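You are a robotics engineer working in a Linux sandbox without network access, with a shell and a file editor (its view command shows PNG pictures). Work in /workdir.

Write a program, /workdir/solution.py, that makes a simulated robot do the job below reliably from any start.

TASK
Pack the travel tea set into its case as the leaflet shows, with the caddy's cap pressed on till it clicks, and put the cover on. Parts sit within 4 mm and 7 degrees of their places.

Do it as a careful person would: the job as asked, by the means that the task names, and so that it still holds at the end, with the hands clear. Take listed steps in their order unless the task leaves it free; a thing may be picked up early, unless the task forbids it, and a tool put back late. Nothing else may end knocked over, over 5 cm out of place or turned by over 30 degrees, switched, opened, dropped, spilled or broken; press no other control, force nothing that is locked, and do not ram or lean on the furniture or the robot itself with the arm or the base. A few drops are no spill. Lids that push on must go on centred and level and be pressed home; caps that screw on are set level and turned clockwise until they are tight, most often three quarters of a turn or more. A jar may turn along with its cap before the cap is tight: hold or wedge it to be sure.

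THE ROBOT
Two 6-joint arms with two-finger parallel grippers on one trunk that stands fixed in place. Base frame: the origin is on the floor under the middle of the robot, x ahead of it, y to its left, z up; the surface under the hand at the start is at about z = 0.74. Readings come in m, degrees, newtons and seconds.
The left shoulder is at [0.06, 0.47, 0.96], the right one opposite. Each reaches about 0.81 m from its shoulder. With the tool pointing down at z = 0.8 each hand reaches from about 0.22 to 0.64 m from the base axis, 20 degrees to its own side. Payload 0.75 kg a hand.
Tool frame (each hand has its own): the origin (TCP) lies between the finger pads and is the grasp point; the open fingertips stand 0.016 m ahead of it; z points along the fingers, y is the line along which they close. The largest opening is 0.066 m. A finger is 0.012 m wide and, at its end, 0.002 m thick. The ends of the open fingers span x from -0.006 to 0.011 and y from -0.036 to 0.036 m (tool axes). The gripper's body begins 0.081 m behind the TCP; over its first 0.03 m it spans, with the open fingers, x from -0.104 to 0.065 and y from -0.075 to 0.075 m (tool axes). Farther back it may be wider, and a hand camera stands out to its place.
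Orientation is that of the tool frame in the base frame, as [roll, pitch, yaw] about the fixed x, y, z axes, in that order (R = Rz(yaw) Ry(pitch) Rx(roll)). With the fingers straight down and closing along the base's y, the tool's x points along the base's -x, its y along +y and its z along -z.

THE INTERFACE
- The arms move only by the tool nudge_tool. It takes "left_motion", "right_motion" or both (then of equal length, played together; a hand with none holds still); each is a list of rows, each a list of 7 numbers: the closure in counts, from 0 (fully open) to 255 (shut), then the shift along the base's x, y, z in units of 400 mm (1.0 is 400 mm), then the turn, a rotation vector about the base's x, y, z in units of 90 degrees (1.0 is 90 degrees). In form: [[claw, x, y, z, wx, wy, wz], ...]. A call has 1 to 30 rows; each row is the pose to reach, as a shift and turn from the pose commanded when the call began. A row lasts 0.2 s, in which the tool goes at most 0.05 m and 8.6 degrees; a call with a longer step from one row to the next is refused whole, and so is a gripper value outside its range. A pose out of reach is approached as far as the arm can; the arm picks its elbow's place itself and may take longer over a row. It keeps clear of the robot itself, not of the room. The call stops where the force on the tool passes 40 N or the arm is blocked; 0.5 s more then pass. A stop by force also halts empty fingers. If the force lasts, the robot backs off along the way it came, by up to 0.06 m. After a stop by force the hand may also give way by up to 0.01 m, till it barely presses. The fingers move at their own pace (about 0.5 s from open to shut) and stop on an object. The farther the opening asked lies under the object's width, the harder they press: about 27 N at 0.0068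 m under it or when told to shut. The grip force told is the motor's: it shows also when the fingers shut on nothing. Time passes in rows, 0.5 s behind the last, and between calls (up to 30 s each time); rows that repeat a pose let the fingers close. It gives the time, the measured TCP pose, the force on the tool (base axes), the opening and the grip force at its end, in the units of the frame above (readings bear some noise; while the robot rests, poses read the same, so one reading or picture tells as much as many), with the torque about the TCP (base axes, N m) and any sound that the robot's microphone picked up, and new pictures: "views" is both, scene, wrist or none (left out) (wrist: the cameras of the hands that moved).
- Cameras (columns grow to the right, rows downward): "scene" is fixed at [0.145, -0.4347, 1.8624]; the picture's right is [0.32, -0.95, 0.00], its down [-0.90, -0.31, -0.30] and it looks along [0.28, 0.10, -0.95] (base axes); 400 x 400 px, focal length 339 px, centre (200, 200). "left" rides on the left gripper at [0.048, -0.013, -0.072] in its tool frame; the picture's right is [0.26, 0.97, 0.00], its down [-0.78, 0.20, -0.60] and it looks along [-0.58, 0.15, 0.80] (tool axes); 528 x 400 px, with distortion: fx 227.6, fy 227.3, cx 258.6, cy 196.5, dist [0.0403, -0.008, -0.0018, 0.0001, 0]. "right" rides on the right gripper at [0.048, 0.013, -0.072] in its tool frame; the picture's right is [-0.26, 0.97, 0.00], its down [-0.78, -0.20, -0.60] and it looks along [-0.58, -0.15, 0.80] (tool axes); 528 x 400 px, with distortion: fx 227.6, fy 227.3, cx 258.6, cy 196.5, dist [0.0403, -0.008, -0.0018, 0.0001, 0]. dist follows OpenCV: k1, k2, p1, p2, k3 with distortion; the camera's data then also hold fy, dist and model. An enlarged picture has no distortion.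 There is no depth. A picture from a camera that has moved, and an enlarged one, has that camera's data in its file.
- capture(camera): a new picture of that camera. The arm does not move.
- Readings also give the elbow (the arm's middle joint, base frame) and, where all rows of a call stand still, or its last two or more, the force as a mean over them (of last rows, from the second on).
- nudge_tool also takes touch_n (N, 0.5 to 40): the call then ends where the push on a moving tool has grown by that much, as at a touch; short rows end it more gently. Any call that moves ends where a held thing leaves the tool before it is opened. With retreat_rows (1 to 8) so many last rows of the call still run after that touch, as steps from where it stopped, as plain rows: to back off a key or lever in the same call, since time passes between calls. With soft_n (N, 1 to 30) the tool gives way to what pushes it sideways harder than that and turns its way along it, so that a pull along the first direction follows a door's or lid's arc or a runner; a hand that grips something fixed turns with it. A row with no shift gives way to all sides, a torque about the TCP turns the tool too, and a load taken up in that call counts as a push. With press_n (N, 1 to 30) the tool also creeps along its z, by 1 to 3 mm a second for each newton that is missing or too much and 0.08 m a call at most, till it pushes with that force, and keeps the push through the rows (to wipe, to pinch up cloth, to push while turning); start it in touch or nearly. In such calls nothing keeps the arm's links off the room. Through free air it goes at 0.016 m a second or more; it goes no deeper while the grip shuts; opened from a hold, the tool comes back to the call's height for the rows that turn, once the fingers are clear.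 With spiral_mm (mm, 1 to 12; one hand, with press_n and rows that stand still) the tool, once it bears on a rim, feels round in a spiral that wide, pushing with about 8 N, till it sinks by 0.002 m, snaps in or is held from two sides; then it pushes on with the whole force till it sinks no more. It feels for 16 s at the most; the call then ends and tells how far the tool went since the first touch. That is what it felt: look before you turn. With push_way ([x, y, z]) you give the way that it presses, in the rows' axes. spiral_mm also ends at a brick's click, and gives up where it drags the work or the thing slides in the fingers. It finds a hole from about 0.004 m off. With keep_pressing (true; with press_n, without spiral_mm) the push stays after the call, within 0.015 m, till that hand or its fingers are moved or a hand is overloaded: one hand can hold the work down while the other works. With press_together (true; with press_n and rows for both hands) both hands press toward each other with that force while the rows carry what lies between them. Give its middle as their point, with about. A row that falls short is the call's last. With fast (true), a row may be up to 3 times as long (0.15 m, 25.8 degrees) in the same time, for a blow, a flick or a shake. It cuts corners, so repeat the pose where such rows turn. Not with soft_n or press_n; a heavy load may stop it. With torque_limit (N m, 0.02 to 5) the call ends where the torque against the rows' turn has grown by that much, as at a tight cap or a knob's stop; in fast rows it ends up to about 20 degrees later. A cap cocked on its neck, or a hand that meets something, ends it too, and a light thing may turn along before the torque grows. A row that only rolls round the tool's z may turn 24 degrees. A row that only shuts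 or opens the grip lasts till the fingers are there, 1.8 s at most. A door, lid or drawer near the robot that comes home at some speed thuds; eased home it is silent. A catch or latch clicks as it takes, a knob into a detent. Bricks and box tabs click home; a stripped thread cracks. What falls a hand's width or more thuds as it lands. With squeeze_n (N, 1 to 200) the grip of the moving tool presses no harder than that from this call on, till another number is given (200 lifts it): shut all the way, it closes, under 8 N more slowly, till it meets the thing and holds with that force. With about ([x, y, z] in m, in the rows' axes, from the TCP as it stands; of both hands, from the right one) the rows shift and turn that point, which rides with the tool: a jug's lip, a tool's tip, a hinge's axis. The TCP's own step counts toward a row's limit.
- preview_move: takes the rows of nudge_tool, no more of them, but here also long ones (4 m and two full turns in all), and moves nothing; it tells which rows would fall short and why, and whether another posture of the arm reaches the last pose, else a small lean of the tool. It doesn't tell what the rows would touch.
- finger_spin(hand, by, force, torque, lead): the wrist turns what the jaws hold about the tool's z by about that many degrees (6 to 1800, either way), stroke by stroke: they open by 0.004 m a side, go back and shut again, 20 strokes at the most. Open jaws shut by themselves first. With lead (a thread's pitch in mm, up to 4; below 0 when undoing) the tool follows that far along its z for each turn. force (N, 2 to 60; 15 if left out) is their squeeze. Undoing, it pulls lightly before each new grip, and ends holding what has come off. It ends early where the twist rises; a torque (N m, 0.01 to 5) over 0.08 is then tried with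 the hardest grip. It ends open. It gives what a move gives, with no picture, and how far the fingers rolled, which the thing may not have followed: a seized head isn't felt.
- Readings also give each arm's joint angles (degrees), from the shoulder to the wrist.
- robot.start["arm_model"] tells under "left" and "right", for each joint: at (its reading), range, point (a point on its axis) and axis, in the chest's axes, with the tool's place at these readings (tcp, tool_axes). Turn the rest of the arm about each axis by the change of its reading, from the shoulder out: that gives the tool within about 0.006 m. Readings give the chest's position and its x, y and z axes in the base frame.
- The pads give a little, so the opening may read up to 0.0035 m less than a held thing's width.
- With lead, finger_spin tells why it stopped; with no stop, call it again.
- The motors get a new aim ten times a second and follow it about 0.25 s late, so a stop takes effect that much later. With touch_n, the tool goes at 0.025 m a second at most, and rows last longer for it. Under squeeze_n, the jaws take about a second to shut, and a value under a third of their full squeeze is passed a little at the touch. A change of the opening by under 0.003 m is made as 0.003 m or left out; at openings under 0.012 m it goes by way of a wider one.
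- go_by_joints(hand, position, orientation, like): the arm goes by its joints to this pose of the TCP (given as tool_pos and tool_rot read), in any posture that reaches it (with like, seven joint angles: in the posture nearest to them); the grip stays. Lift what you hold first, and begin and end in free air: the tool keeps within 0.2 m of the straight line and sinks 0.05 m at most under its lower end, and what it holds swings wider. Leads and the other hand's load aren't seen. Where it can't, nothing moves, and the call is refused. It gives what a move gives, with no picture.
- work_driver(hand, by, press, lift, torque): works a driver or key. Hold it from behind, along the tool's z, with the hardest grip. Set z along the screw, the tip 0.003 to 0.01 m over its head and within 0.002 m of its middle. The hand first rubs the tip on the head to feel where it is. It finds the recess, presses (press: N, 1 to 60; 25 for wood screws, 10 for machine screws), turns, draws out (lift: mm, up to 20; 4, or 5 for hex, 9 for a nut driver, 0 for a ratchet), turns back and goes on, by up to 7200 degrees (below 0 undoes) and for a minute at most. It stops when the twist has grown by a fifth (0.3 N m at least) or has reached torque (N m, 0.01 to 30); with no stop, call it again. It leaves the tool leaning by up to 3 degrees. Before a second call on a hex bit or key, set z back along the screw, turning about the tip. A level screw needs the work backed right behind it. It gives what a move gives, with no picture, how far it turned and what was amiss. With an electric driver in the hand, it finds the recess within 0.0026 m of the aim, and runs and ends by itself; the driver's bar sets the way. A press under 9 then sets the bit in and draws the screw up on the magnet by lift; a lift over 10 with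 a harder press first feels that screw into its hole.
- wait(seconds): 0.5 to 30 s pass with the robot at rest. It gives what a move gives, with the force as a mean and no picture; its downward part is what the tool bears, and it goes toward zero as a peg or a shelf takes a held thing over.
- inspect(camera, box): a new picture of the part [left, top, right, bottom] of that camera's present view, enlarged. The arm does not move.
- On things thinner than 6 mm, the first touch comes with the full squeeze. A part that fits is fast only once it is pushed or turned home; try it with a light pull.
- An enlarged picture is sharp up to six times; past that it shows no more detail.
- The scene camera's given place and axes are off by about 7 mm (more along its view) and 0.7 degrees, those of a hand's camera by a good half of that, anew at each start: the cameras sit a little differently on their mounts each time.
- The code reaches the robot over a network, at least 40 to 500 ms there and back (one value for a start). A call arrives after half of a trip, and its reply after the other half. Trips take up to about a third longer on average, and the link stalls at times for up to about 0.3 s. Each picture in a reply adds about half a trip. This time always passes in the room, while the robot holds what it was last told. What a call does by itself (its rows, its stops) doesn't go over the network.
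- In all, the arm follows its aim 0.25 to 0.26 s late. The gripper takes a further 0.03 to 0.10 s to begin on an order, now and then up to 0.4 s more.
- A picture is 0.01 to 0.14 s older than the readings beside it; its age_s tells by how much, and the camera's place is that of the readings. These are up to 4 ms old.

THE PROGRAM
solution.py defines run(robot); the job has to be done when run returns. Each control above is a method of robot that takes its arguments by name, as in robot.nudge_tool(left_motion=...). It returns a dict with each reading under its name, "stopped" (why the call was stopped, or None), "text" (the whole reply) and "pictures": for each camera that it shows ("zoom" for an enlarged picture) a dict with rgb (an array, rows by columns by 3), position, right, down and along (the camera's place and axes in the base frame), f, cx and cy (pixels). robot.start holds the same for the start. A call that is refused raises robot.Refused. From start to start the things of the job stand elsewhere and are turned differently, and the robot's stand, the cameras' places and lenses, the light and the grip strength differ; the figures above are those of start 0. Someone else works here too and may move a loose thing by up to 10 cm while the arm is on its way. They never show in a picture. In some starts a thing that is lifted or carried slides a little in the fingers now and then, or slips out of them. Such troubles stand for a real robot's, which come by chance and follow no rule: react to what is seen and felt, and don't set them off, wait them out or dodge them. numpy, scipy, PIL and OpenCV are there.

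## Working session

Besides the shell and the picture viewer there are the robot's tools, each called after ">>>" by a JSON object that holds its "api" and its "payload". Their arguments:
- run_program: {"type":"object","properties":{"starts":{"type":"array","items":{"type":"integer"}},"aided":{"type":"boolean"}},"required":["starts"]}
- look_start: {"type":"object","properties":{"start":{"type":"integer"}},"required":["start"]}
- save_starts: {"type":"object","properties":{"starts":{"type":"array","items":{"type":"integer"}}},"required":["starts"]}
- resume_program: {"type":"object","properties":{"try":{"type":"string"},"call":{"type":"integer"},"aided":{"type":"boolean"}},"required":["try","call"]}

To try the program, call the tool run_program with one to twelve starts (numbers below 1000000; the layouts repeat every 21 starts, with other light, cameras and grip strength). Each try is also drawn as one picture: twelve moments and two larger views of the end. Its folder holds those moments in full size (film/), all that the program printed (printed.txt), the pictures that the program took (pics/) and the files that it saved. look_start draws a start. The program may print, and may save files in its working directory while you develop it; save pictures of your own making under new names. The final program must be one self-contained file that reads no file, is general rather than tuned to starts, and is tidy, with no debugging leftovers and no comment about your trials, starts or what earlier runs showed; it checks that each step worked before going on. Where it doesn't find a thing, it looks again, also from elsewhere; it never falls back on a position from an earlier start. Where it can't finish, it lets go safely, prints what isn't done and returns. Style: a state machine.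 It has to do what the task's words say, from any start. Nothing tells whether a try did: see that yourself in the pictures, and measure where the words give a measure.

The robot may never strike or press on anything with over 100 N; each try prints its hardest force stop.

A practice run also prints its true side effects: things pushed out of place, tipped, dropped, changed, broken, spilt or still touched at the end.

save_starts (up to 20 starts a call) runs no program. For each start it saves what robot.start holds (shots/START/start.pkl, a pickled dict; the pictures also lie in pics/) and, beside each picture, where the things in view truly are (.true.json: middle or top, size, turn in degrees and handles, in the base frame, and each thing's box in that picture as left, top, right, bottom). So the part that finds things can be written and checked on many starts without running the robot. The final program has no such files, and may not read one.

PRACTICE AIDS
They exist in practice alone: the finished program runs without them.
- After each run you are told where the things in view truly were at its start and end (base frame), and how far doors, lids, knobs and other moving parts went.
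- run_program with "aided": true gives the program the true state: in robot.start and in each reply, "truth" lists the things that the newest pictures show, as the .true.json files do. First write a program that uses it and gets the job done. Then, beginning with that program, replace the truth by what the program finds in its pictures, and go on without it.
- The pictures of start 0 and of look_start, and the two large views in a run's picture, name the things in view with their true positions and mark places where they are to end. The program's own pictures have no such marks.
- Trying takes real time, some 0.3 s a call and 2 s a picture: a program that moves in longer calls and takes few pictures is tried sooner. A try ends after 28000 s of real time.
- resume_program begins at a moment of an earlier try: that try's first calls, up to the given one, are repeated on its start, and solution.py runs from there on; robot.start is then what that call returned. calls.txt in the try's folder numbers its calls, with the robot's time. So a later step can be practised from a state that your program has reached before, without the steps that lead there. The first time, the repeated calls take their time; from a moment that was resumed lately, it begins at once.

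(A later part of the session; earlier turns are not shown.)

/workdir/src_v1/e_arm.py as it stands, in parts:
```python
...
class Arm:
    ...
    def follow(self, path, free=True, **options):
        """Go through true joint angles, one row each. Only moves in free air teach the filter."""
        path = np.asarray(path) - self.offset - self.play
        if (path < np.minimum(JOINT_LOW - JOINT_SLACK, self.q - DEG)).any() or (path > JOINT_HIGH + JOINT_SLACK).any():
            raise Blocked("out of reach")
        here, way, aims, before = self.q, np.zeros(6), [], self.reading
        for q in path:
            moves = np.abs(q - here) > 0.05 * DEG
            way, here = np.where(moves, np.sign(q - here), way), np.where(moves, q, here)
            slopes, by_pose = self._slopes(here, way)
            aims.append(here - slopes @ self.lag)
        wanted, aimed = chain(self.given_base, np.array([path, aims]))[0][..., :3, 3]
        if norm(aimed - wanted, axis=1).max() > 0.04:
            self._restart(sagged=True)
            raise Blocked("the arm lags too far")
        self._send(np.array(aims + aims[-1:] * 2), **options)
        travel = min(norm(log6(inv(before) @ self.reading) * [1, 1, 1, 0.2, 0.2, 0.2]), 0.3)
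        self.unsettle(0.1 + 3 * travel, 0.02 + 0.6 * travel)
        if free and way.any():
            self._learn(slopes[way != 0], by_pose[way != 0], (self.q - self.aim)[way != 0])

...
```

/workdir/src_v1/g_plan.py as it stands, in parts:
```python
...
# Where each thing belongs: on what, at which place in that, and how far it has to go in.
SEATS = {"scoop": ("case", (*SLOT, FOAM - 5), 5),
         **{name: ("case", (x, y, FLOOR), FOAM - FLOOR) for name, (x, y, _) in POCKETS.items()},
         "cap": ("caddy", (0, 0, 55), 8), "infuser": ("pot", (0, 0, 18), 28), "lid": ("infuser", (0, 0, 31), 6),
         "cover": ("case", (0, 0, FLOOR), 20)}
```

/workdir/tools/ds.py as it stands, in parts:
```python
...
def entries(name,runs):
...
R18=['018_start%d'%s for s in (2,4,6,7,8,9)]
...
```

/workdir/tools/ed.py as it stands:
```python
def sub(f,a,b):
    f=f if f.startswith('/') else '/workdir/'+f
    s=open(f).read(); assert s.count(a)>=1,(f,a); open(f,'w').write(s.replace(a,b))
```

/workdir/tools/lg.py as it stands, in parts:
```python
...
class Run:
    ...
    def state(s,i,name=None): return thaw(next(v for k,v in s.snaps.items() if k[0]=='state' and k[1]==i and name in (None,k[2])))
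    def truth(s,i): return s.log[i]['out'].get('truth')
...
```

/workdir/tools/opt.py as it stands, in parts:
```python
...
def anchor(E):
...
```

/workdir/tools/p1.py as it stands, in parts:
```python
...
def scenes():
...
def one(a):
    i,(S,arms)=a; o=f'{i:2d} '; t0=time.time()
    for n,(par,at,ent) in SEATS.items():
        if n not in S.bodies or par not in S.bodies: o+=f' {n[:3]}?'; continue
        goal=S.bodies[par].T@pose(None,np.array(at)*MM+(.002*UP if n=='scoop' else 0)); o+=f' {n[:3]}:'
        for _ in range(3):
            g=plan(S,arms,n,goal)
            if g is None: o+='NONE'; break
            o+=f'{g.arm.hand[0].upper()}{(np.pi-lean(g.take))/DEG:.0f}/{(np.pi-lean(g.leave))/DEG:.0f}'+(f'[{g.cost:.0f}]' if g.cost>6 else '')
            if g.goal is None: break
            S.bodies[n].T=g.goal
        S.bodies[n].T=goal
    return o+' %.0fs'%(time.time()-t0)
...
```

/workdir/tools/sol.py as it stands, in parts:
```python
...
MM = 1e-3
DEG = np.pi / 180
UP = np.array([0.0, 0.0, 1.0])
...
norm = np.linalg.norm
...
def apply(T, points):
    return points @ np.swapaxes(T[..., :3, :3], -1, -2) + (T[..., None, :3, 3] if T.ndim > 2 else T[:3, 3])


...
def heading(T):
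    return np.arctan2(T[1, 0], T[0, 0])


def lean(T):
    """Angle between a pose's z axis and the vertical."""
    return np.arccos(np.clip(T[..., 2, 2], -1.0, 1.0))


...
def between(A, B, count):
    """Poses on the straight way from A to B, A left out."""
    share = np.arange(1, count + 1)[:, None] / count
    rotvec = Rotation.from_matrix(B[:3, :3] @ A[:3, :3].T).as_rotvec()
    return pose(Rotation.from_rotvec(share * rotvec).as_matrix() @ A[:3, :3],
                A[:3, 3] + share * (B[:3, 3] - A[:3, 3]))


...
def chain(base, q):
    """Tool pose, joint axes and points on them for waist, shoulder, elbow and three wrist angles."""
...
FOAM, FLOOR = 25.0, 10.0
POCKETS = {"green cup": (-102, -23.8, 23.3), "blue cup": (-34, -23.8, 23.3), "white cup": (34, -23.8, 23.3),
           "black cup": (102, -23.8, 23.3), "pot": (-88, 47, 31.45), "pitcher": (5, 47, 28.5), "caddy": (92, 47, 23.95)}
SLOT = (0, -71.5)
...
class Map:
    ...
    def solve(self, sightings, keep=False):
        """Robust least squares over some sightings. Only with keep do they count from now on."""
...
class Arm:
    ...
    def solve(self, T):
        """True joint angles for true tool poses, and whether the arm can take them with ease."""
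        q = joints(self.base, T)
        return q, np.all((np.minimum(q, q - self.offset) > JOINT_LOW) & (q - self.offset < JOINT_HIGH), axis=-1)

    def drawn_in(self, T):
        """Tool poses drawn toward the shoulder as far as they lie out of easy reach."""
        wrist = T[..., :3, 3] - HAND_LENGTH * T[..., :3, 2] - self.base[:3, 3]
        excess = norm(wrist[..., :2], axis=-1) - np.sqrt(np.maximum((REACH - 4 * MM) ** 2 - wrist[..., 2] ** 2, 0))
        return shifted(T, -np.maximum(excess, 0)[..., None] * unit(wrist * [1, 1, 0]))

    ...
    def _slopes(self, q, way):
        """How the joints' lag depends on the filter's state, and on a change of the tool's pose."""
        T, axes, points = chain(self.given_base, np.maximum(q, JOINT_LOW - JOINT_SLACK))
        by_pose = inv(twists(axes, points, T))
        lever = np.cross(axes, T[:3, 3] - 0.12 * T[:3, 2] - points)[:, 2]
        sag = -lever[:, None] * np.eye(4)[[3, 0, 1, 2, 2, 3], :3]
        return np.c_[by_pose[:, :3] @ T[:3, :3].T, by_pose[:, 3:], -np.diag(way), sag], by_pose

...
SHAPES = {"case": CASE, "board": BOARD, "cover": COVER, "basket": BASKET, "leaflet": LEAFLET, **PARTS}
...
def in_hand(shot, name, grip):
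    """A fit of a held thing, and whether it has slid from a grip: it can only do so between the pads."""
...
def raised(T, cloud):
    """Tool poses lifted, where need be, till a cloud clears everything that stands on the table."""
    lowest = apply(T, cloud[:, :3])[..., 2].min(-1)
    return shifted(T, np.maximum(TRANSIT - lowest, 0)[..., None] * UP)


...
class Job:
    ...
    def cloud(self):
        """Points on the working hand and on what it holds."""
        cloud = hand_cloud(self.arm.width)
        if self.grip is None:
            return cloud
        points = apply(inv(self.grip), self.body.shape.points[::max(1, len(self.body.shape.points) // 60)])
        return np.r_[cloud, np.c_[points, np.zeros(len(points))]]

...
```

```bash
cd /workdir/tools; python - <<'E'
from lg import *
for run,i in (('018_start2',202),('018_start6',265),('018_start6',461)):
    R=Run(run); job=R.state(i); a=job.arm
    print(run,'lag',(a.lag[6:]/DEG).round(2), (a.lag[:6]/[MM,MM,MM,DEG,DEG,DEG]).round(2),'q',a.q/DEG,'aim',a.aim/DEG,'off',a.offset/DEG)
    T=raised(a.tool,job.cloud()); path=a.solve(a.drawn_in(between(a.tool,T,9)))[0]-a.offset-a.play
    here,way,aims=a.q,np.zeros(6),[]
    for q in path:
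        moves=np.abs(q-here)>.05*DEG; way,here=np.where(moves,np.sign(q-here),way),np.where(moves,q,here)
        sl,bp=a._slopes(here,way); aims.append(here-sl@a.lag)
    w,am=chain(a.given_base,np.array([path,aims]))[0][...,:3,3]
    print((path/DEG)[[0,4,8]],(np.array(aims)/DEG)[[0,4,8]],((am-w)/MM)[[0,4,8]])
for run in ('018_start2','018_start6'):
    R=Run(run)
    for i,e in enumerate(R.log):
        if e['name']=='capture' and e['tag'] in('check','press') and (t:=[t for t in R.truth(i) if 'cap' in t['name']]) and t[0]['centre'][2]>.79 and ('look',i) in R.snaps and R.snaps['look',i][0]=='cap': print(run,i,e['tag'],t[0]['centre'],t[0]['tilt'],t[0]['foot_top_z'])
E
python lg.py 018_start2 265 287;  python lg.py 018_start6 429 449
```

```text
018_start2 lag [0.31 0.74 0.4  0.1  0.04 0.25 2.85 1.11 3.11] [ 0.44 -0.14 -0.02  0.12  0.23 -0.12] q [ 39.92  67.54  39.14 -23.18  24.58  32.59] aim [ 39.81  66.11  39.42 -24.05  23.64  33.56] off [-0.51  0.52 -0.43 -0.7   0.12 -2.94]
[[ 39.92  66.43  39.48 -22.51  25.29  31.86]
 [ 39.92  62.59  39.54 -19.79  28.8   28.8 ]
 [ 39.92  59.82  37.5  -17.18  33.36  25.76]] [[ 39.93  63.59  40.12 -22.82  24.55  32.14]
 [ 39.93  59.73  39.41 -19.99  28.04  28.98]
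 [ 39.93  56.91  37.44 -17.3   32.55  25.86]] [[ 3.92  4.12 33.76]
 [ 4.4   4.47 40.12]
 [ 2.82  3.1  40.17]]
018_start6 lag [0.33 0.66 0.43 0.1  0.08 0.3  2.75 1.5  3.  ] [0. 0. 0. 0. 0. 0.] q [-31.49  55.47  46.24  11.79  38.61 -19.45] aim [-31.49  53.75  45.73  11.82  38.46 -19.45] off [-0.32  0.41 -0.63  1.4   0.88 -0.45]
[[-31.49  55.43  46.21  11.77  38.68 -19.42]
 [-31.49  55.29  46.08  11.7   38.94 -19.33]
 [-31.49  55.16  45.94  11.62  39.21 -19.23]] [[-31.49  53.75  45.73  11.82  38.61 -19.45]
 [-31.49  52.95  45.16  11.67  38.88 -19.08]
 [-31.49  52.81  45.02  11.55  39.14 -18.93]] [[ 3.63 -2.15 24.52]
 [ 5.26 -3.35 35.89]
 [ 5.12 -3.36 35.88]]
018_start6 lag [0.25 0.77 0.35 0.08 0.05 0.25 3.12 1.34 3.03] [ 0.52  0.3   0.53  0.21 -0.04  0.06] q [ 51.1   64.64  42.15 -13.85  32.03  22.48] aim [ 50.94  63.13  42.17 -13.78  31.76  22.49] off [ 0.11  0.39  0.14  0.03  1.69 -1.82]
[[ 51.1   63.71  42.27 -13.57  32.81  22.14]
 [ 51.09  60.49  41.78 -12.43  36.43  20.71]
 [ 51.09  58.07  39.69 -11.33  40.83  19.27]] [[ 51.05  60.79  42.6  -13.16  32.39  21.52]
 [ 51.05  57.54  41.43 -12.04  36.    20.13]
 [ 51.05  55.1   39.39 -10.97  40.39  18.72]] [[ 3.81  5.34 35.09]
 [ 4.13  5.82 40.42]
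 [ 2.83  4.29 40.45]]
018_start2 273 check [0.534, -0.442, 0.812] 0 [0.803, 0.82]
018_start2 288 press [0.533, -0.442, 0.81] 0 [0.802, 0.819]
018_start6 434 check [0.547, -0.232, 0.812] 0 [0.803, 0.82]
018_start6 449 press [0.548, -0.231, 0.81] 0 [0.802, 0.819]
265 set_down r 3 d [  2.   0. -12.] [-0.  1.  0.] p [ 535.2 -443.5  837.9] q [ 3. 28. 96. -0. 47.  4.] f [-11.  -1.   1.] w44.6  
266 set_down r 3 d [ 3. -2. 13.] [ 0. -1. -0.] p [ 535.3 -442.7  840.1] q [ 3. 27. 95.  0. 48.  4.] f [ 2. -0. -6.] w44.6  
267 set_down r 3 d [ -7.  -1. -11.] [-0.  1. -0.] p [ 533.8 -443.9  837.5] q [ 3. 27. 96. -0. 48.  4.] f [ 9. -0. -1.] w44.6  
268 set_down r 3 d [5. 1. 4.] [ 0. -1.  0.] p [ 533.9 -442.4  838. ] q [ 3. 27. 96.  0. 48.  4.] f [-6. -0. -3.] w44.6  
269 set_down r 4 d [ -7.  -1. -17.] [-0.  1.  0.] p [ 534.7 -443.8  832. ] q [ 3. 28. 96. -0. 46.  4.] f [ 2. -0.  4.] w44.6  
270 set_down r 4 d [ 6.  1. -2.] [ 0. -1. -0.] p [ 535.6 -442.9  826.4] q [ 3. 29. 96. -0. 46.  4.] f [-7.  1.  3.] w44.6  
271 release r 2 d [0. 0. 0.] [0. 0. 0.] p [ 534.7 -442.8  826. ] q [ 3. 29. 96. -0. 46.  4.] f [-11.  -0.   2.] w57.6  
272 release r 9 d [-7.  3. 61.] [ 0. -1.  0.] p [ 527.2 -442.5  877.1] q [ 3. 22. 95.  0. 53.  4.] f [-2. -1. -5.] w57.6  
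273 capture check
274 press r 2 d [0. 0. 0.] [0. 0. 0.] p [ 527.4 -442.   878.3] q [ 3. 22. 95.  0. 53.  4.] f [-3.  0. -6.] w0.0  
275 press r 6 d [ 11.  -6. -45.] [-0.  1. -1.] p [ 537.5 -443.4  842.5] q [ 3. 27. 95.  0. 48.  3.] f [-11.   1.   1.] w0.0  
276 press r 3 d [-0.  6.  0.] [0. 0. 0.] p [ 539.3 -443.   842.8] q [ 3. 28. 94.  0. 49.  4.] f [-7. -1.  1.] w0.0  
277 press r 3 d [ -5.  -0. -10.] [-0.  1.  0.] p [ 538.9 -443.1  836.9] q [ 3. 28. 95.  0. 47.  4.] f [ 3. -1.  4.] w0.0  
278 press r 3 d [ 5. -2.  2.] [ 0. -1.  0.] p [ 539.2 -443.   836.9] q [ 3. 28. 95.  0. 48.  4.] f [-10.  -1.   3.] w0.0  
279 press r 3 d [-5. -0. -6.] [-0.  1. -0.] p [ 539.8 -442.6  836.8] q [ 3. 28. 95.  0. 47.  4.] f [-4. -1.  7.] w0.0  
280 press r 3 d [-0.  0. -2.] [-0. -0.  0.] p [ 539.8 -442.7  836.6] q [ 3. 28. 95.  0. 47.  4.] f [-5. -1.  9.] w0.0  
281 press r 3 d [ 0. -0. -2.] [-0.  0. -0.] p [ 540.5 -442.7  835.6] q [ 3. 28. 95.  0. 47.  4.] f [-2. -1. 13.] w0.0  snap
282 press r 3 d [ 0. -0. -2.] [-0.  0. -0.] p [ 540.6 -442.7  835.5] q [ 3. 28. 95.  0. 47.  4.] f [-5. -1. 14.] w0.0  
283 press r 3 d [ 0. -0. -2.] [-0.  0. -0.] p [ 541.1 -442.8  835.4] q [ 3. 28. 95.  0. 47.  4.] f [-7. -1. 18.] w0.0  
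284 press r 3 d [ 0. -0. -2.] [-0.  0. -0.] p [ 541.6 -442.7  835.6] q [ 3. 28. 95.  0. 47.  4.] f [-5. -1. 21.] w0.0  
285 press r 3 d [ 0. -1. -2.] [-0. -0. -0.] p [ 542.5 -442.5  836. ] q [ 3. 28. 95.  0. 46.  4.] f [-4. -0. 22.] w0.0  
286 press r 5 d [ 7.  1. 64.] [ 0. -2.  0.] p [ 538.6 -443.2  866.1] q [ 3. 25. 93. -0. 52.  4.] f [-1. -1. -6.] w0.0  
287 press r 2 d [0. 0. 0.] [0. 0. 0.] p [ 539.8 -442.5  867.8] q [ 3. 25. 93.  0. 52.  4.] f [ 4. -0. -4.] w65.9  
429 set_down r 3 d [3. 4. 2.] [ 0. -1. -0.] p [ 547.1 -225.9  844.5] q [ 26.  43.  65.   1.  69. -29.] f [-13.  -8.   0.] w44.2  
430 set_down r 4 d [ -1.  -6. -10.] [-0.  1. -1.] p [ 547.4 -226.   839.1] q [ 26.  43.  66.   1.  68. -29.] f [2. 0. 3.] w44.2  
431 set_down r 4 d [-1.  3. -6.] [0. 0. 0.] p [ 547.6 -225.8  834.5] q [ 26.  44.  66.   1.  67. -28.] f [ 2. -0.  6.] w44.2  
432 release r 2 d [0. 0. 0.] [0. 0. 0.] p [ 546.1 -226.9  830.9] q [ 26.  44.  66.   0.  67. -28.] f [-7. -4.  2.] w58.2  
433 release r 9 d [ 1.  0. 66.] [ 1. -2.  0.] p [ 545.5 -227.5  880.3] q [ 26.  41.  62.   0.  74. -28.] f [ 2.  1. -5.] w58.2  
434 capture check
435 press r 2 d [0. 0. 0.] [0. 0. 0.] p [ 546.  -227.6  882.4] q [ 26.  41.  62.   0.  74. -28.] f [ 0. -1. -5.] w0.0  
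436 press r 6 d [ -0.  -4. -56.] [-1.  2. -0.] p [ 546.9 -226.6  844.6] q [ 26.  44.  64.   0.  69. -28.] f [0. 0. 3.] w0.0  
437 press r 3 d [3. 1. 3.] [ 0. -0. -0.] p [ 546.8 -227.1  843.9] q [ 26.  44.  64.   0.  70. -28.] f [-14.  -6.  -0.] w0.0  
438 press r 3 d [ -3.  -2. -10.] [-0.  1. -0.] p [ 547.3 -228.   837.2] q [ 26.  44.  65.   0.  68. -28.] f [-1. -0.  3.] w0.0  
439 press r 3 d [2. 4. 2.] [ 0. -1.  0.] p [ 548.  -227.6  836.8] q [ 26.  44.  64.   0.  69. -28.] f [-14.  -8.   2.] w0.0  
440 press r 3 d [-3. -2. -6.] [-0.  1.  0.] p [ 549.1 -227.1  836. ] q [ 26.  44.  65.   0.  68. -28.] f [9. 4. 9.] w0.0  
441 press r 3 d [-0.  1. -2.] [ 0.  0. -0.] p [ 549.4 -227.   836. ] q [ 26.  44.  65.   0.  68. -28.] f [7. 3. 9.] w0.0  
442 press r 3 d [ 0. -0. -2.] [-0. -0.  0.] p [ 549.3 -227.2  835.3] q [ 26.  44.  65.   0.  68. -28.] f [ 7.  4. 10.] w0.0  snap
443 press r 3 d [ 0.  0. -2.] [ 0.  0. -0.] p [ 549.4 -227.2  835.2] q [ 26.  44.  65.   0.  68. -28.] f [ 7.  3. 12.] w0.0  
444 press r 3 d [ 0. -1. -2.] [-0. -0.  0.] p [ 549.3 -227.3  835.2] q [ 26.  44.  65.   0.  68. -28.] f [-11.  -6.  11.] w0.0  
445 press r 3 d [-0.  1. -2.] [ 0.  0. -0.] p [ 549.4 -227.2  835.2] q [ 26.  44.  65.   0.  68. -28.] f [-8. -4. 13.] w0.0  
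446 press r 3 d [ 0.  0. -2.] [-0.  0. -0.] p [ 549.6 -227.2  835.1] q [ 26.  44.  65.   0.  68. -28.] f [-8. -4. 15.] w0.0  
447 press r 5 d [ 3.  1. 64.] [ 1. -2.  0.] p [ 546.9 -228.8  865.9] q [ 26.  42.  63.   0.  73. -28.] f [ 2.  1. -5.] w0.0  
448 press r 2 d [0. 0. 0.] [0. 0. 0.] p [ 548.5 -228.8  868.6] q [ 26.  42.  62.   0.  73. -28.] f [ 8.  4. -3.] w66.0  
449 capture press
```

```bash
cd /workdir/tools; cat > h1.py <<'E'
from opt import *
runs=[r for r in sys.argv[1:]] or R18
for n in ('scoop','cup','pot','pitcher','caddy','cap','infuser','lid','cover'):
    E=anchor([e for e in entries(n,runs) if e['held']]); rows=[]; t0=time.time(); odd=[]
    for e in E:
        j=e['job']; f,sl=in_hand(e['shot'],e['name'],j.grasped)
        d=(apply(f.T,SHAPES[e['name']].middle*[0,0,1])-e['c'])/MM if e['c'] is not None else np.full(3,np.nan)
        dt=lean(f.T)/DEG-e['truth']['tilt'] if e['truth'] else np.nan
        rows.append([f.support,norm(d[:2]),abs(d[2]),abs(dt)])
        if sl or norm(d)>2 or abs(dt)>2.5 or f.support<.7: odd.append('%s/%d s%.2f %s d%s dt%.0f'%(e['run'][-2:],e['i'],f.support,'SLID' if sl else '',d.round(1),dt))
    print(n,len(E),'median',np.nanmedian(rows,0),'min support %.2f'%np.min(rows,0)[0],'%.2fs'%((time.time()-t0)/len(E))); print('    '+'\n    '.join(odd))
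E
python h1.py
```

```text
scoop 26 median [0.9  0.62 1.57 0.41] min support 0.83 0.10s
    t6/77 s0.91  d[ 0.3  0.5 -2.2] dt-0
    t7/51 s0.86 SLID d[-0.8  0.2  0.5] dt1
    t8/78 s0.90  d[ 0.1 -0.  -2.2] dt1
    t9/79 s0.86  d[ 0.8  0.  -2.3] dt-0
cup 92 median [0.92 0.72 0.31 0.43] min support 0.76 0.04s
    t2/126 s0.81 SLID d[-0.   0.1  0.7] dt-1
    t2/128 s0.88 SLID d[-0.4 -0.1  0.2] dt-1
    t7/103 s0.81  d[ 2.1  1.5 -2.1] dt0
pot 26 median [0.89 0.62 0.53 0.36] min support 0.77 0.12s
    t8/285 s0.82 SLID d[nan nan nan] dt1
pitcher 26 median [0.88 0.68 0.34 0.43] min support 0.74 0.10s
    t4/337 s0.82 SLID d[ 0.4  1.1 -1.9] dt1
    t7/304 s0.88 SLID d[nan nan nan] dt1
    t7/306 s0.89 SLID d[nan nan nan] dt1
caddy 21 median [0.85 0.68 0.57 0.34] min support 0.79 0.12s
    t4/388 s0.82  d[ 0.6 -0.9 -2.1] dt2
cap 21 median [0.87 0.8  0.56 0.38] min support 0.84 0.05s
    t4/440 s0.87  d[ 1.8 -0.9 -1.4] dt-0
    t6/428 s0.92  d[ 3.5 -0.3 -8.7] dt0
infuser 20 median [0.88 1.44 0.38 0.35] min support 0.82 0.12s
    t9/482 s0.86  d[ 2.  -0.2  0.4] dt-0
lid 18 median [0.85 0.87 0.61 0.65] min support 0.75 0.12s
    t8/563 s0.86 SLID d[nan nan nan] dt2
    t8/565 s0.85 SLID d[nan nan nan] dt2
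cover 12 median [0.79  nan  nan 0.36] min support 0.71 0.25s
    /workdir/tools/h1.py:11: RuntimeWarning: All-NaN slice encountered
  print(n,len(E),'median',np.nanmedian(rows,0),'min support %.2f'%np.min(rows,0)[0],'%.2fs'%((time.time()-t0)/len(E))); print('    '+'\n    '.join(odd))
```

```bash
cd /workdir/tools; python - <<'E'
from ed import sub
sub('src/g_plan.py','''SEATS = {"scoop": ("case", (*SLOT, FOAM - 5), 5),
         **{name: ("case", (x, y, FLOOR), FOAM - FLOOR) for name, (x, y, _) in POCKETS.items()},
         "cap": ("caddy", (0, 0, 55), 8), "infuser": ("pot", (0, 0, 18), 28), "lid": ("infuser", (0, 0, 31), 6),
         "cover": ("case", (0, 0, FLOOR), 20)}''','''SEATS = {"scoop": ("case", (*SLOT, 20.5), 5.5),
         **{name: ("case", (x, y, FLOOR), 16) for name, (x, y, _) in POCKETS.items()},
         "cap": ("caddy", (0, 0, 52.5), 10), "infuser": ("pot", (0, 0, 19.5), 26.5), "lid": ("infuser", (0, 0, 30), 7),
         "cover": ("case", (0, 0, FLOOR), 17)}''')
sub('src/e_arm.py','.max() > 0.04:','.max() > 0.06:')
sub('tools/p1.py',"+(.002*UP if n=='scoop' else 0)","")
E
time python p1.py; python - <<'E'
from p1 import *
A=scenes()
for i in (0,10,16):
    print(i,{n:b.T[:3,3].round(3).tolist() for n,b in A[i][0].bodies.items()}, heading(A[i][0].bodies['board'].T)/DEG)
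E
```

```text
 0  sco:R0/0 gre:R0/0 blu:R18/18 whi:R0/0 bla:R0/0 pot:NONE pit:L26/26R0/0 cad:R18/18 cap:R18/18 inf:R0/0 lid:R33/33 cov:R0/0 4s
 1  sco:R18/18 gre:L26/26 blu:L40/40 whi:R29/33 bla:L0/0R0/0 pot:L40/40 pit:L0/0R0/0 cad:L18/18R0/0 cap:L0/0R0/0 inf:R33/33 lid:L40/40 cov:R0/0 4s
 2  sco:R0/0 gre:R0/0 blu:R18/18 whi:R0/0 bla:R0/0 pot:R26/26 pit:R51/51[9] cad:R18/18 cap:R9/9 inf:L26/26R0/0 lid:R33/33 cov:R0/0 3s
 3  sco:R33/33 gre:R18/18 blu:L0/0R0/0 whi:R11/9 bla:L0/0R0/0 pot:L40/40R18/18 pit:L18/18R9/9 cad:L40/40R9/9 cap:L9/9R9/9 inf:R33/33 lid:L0/0R18/18 cov:R9/9 5s
 4  sco:L9/9R0/0 gre:R26/26 blu:L9/9R0/0 whi:R0/0 bla:L0/0R0/0 pot:L9/9R18/18 pit:L0/0R9/9 cad:L18/18R0/0 cap:L0/0R0/0 inf:L18/18R18/18 lid:L0/0R18/18 cov:R0/0 6s
 5  sco:L0/0R0/0 gre:R26/26 blu:L0/0R0/0 whi:R31/33 bla:L0/0R9/9 pot:L26/26 pit:L40/40 cad:L18/18R9/9 cap:L9/9R9/9 inf:L26/26 lid:L26/26 cov:R0/0 4s
 6  sco:L0/0R0/0 gre:R26/26 blu:L0/0R0/0 whi:R26/26 bla:L0/0R0/0 pot:L40/40 pit:L0/0R9/9 cad:L26/26R0/0 cap:L0/0R0/0 inf:R40/40 lid:L0/0R18/18 cov:R0/0 4s
 7  sco:L26/26 gre:L0/0R18/18 blu:L40/40 whi:L33/33 bla:L9/9 pot:L0/0R9/9 pit:L46/46 cad:L26/26 cap:L26/26 inf:L18/18R9/9 lid:L0/0R9/9 cov:R0/0 4s
 8  sco:L0/0R0/0 gre:L26/26 blu:L0/0R0/0 whi:R18/18 bla:L0/0R0/0 pot:L9/9R18/18 pit:L18/18R0/0 cad:L26/26R0/0 cap:L0/0R0/0 inf:L18/18R18/18 lid:L0/0R18/18 cov:R0/0 4s
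 9  sco:L0/0R0/0 gre:R18/18 blu:L0/0R0/0 whi:R18/18 bla:L0/0R0/0 pot:L9/9R0/0 pit:L26/26R0/0 cad:L33/33 cap:L33/33 inf:L0/0R0/0 lid:L0/0R0/0 cov:R0/0 5s
10  sco:L0/0R0/0 gre:R9/9 blu:L0/0R0/0 whi:R1/0 bla:R18/18 pot:L18/18R0/0 pit:L21/33R0/0 cad:R18/18 cap:R33/33 inf:L40/40R0/0 lid:L0/0R9/9 cov:R0/0 3s
11  sco:L0/0R0/0 gre:R26/26 blu:L9/9R0/0 whi:R8/9 bla:L0/0R0/0 pot:L46/46 pit:L11/26R9/9 cad:L18/18R0/0 cap:L0/0R0/0 inf:R33/33 lid:L0/0R18/18 cov:R0/0 6s
12  sco:L12/12R0/0 gre:R18/18 blu:L0/0R0/0 whi:R30/33 bla:L0/0R0/0 pot:L33/33R9/9 pit:L0/0R0/0 cad:L18/18R0/0 cap:L0/0R0/0 inf:R33/33 lid:L0/0R9/9 cov:R0/0 5s
13  sco:L0/0R0/0 gre:R33/33 blu:L0/0R0/0 whi:R26/26 bla:L0/0R0/0 pot:L18/18R0/0 pit:L9/9R0/0 cad:L9/9R0/0 cap:L0/0R0/0 inf:L33/33R0/0 lid:L0/0R0/0 cov:R0/0 4s
14  sco:R40/40 gre:R18/18 blu:L0/0R9/9 whi:L24/40 bla:L33/33 pot:L18/33R9/9 pit:L9/9R9/9 cad:L26/26R9/9 cap:L0/0R0/0 inf:R26/26 lid:L0/0R9/9 cov:R0/0 5s
15  sco:L0/0R0/0 gre:L18/18 blu:L0/0R0/0 whi:R9/9 bla:L0/0R0/0 pot:L18/18R18/18 pit:L0/0R0/0 cad:L18/18R0/0 cap:L9/9R0/0 inf:R33/33 lid:L33/33 cov:R0/0 4s
16  sco:NONE gre:R0/0 blu:L0/0R0/0 whi:R0/0 bla:R18/18 pot:L46/46[7]R0/0 pit:L18/18R0/0 cad:R33/33 cap:L9/9R0/0 inf:R18/18 lid:L0/0R0/0 cov:R0/0 7s
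17  sco:L9/9R0/0 gre:R26/26 blu:L9/9R0/0 whi:R0/0 bla:L9/9R0/0 pot:L0/0R9/9 pit:L9/9R0/0 cad:L33/33R0/0 cap:L0/0R0/0 inf:R33/33 lid:L0/0R9/9 cov:R0/0 5s
18  sco:L40/40 gre:R9/9 blu:L0/0R0/0 whi:R18/18 bla:L0/0R0/0 pot:L40/40 pit:L9/9R0/0 cad:L26/26R0/0 cap:L0/0R0/0 inf:R33/33 lid:L40/40 cov:R0/0 3s
19  sco:L9/9R9/9 gre:R18/18 blu:L9/9R0/0 whi:R0/0 bla:L0/0R0/0 pot:L26/26R0/0 pit:L0/0R0/0 cad:L40/40R0/0 cap:L0/0R0/0 inf:R33/33 lid:L0/0R0/0 cov:R0/0 5s
20  sco:L18/18R0/0 gre:R18/18 blu:L40/40 whi:R0/0 bla:L0/0R0/0 pot:L40/40 pit:L0/0R9/9 cad:L26/26R0/0 cap:L0/0R0/0 inf:L40/40 lid:L40/40 cov:R0/0 4s
0 {'case': [0.482, -0.368, 0.74], 'board': [0.463, -0.034, 0.74], 'cover': [0.468, -0.702, 0.74], 'basket': [0.505, 0.294, 0.74], 'leaflet': [0.765, -0.356, 0.74], 'cap': [0.501, -0.016, 0.747], 'white cup': [0.315, -0.142, 0.748], 'pot': [0.683, 0.058, 0.74], 'lid': [0.506, 0.058, 0.748], 'caddy': [0.601, -0.138, 0.748], 'green cup': [0.436, -0.108, 0.748], 'blue cup': [0.425, 0.059, 0.748], 'black cup': [0.424, -0.033, 0.749], 'scoop': [0.327, 0.01, 0.748], 'infuser': [0.503, -0.127, 0.748], 'pitcher': [0.588, 0.096, 0.748]} -90.7362910576864
10 {'case': [0.515, -0.262, 0.74], 'board': [0.455, 0.069, 0.74], 'cover': [0.483, -0.649, 0.74], 'basket': [0.478, 0.404, 0.74], 'leaflet': [0.807, -0.26, 0.74], 'cap': [0.495, 0.068, 0.747], 'scoop': [0.335, 0.12, 0.748], 'pitcher': [0.631, 0.151, 0.745], 'lid': [0.497, 0.161, 0.748], 'white cup': [0.314, -0.071, 0.748], 'pot': [0.576, 0.068, 0.749], 'green cup': [0.415, 0.013, 0.748], 'blue cup': [0.416, 0.161, 0.748], 'black cup': [0.389, 0.09, 0.749], 'caddy': [0.523, -0.016, 0.747], 'infuser': [0.665, 0.069, 0.74]} 89.74589128153801
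16 {'case': [0.483, -0.28, 0.74], 'board': [0.463, 0.068, 0.74], 'cover': [0.519, -0.626, 0.74], 'basket': [0.5, 0.397, 0.74], 'leaflet': [0.747, -0.263, 0.74], 'pitcher': [0.614, 0.175, 0.748], 'white cup': [0.326, -0.069, 0.748], 'lid': [0.505, 0.161, 0.748], 'pot': [0.664, 0.069, 0.741], 'cap': [0.504, 0.068, 0.747], 'green cup': [0.413, -0.053, 0.748], 'black cup': [0.396, 0.087, 0.749], 'caddy': [0.584, -0.025, 0.747], 'blue cup': [0.424, 0.161, 0.748], 'infuser': [0.504, -0.025, 0.748], 'scoop': [0.287, 0.072, 0.752]} -89.99953741478629
real	0m52.969s
user	1m38.836s
sys	0m0.383s
```

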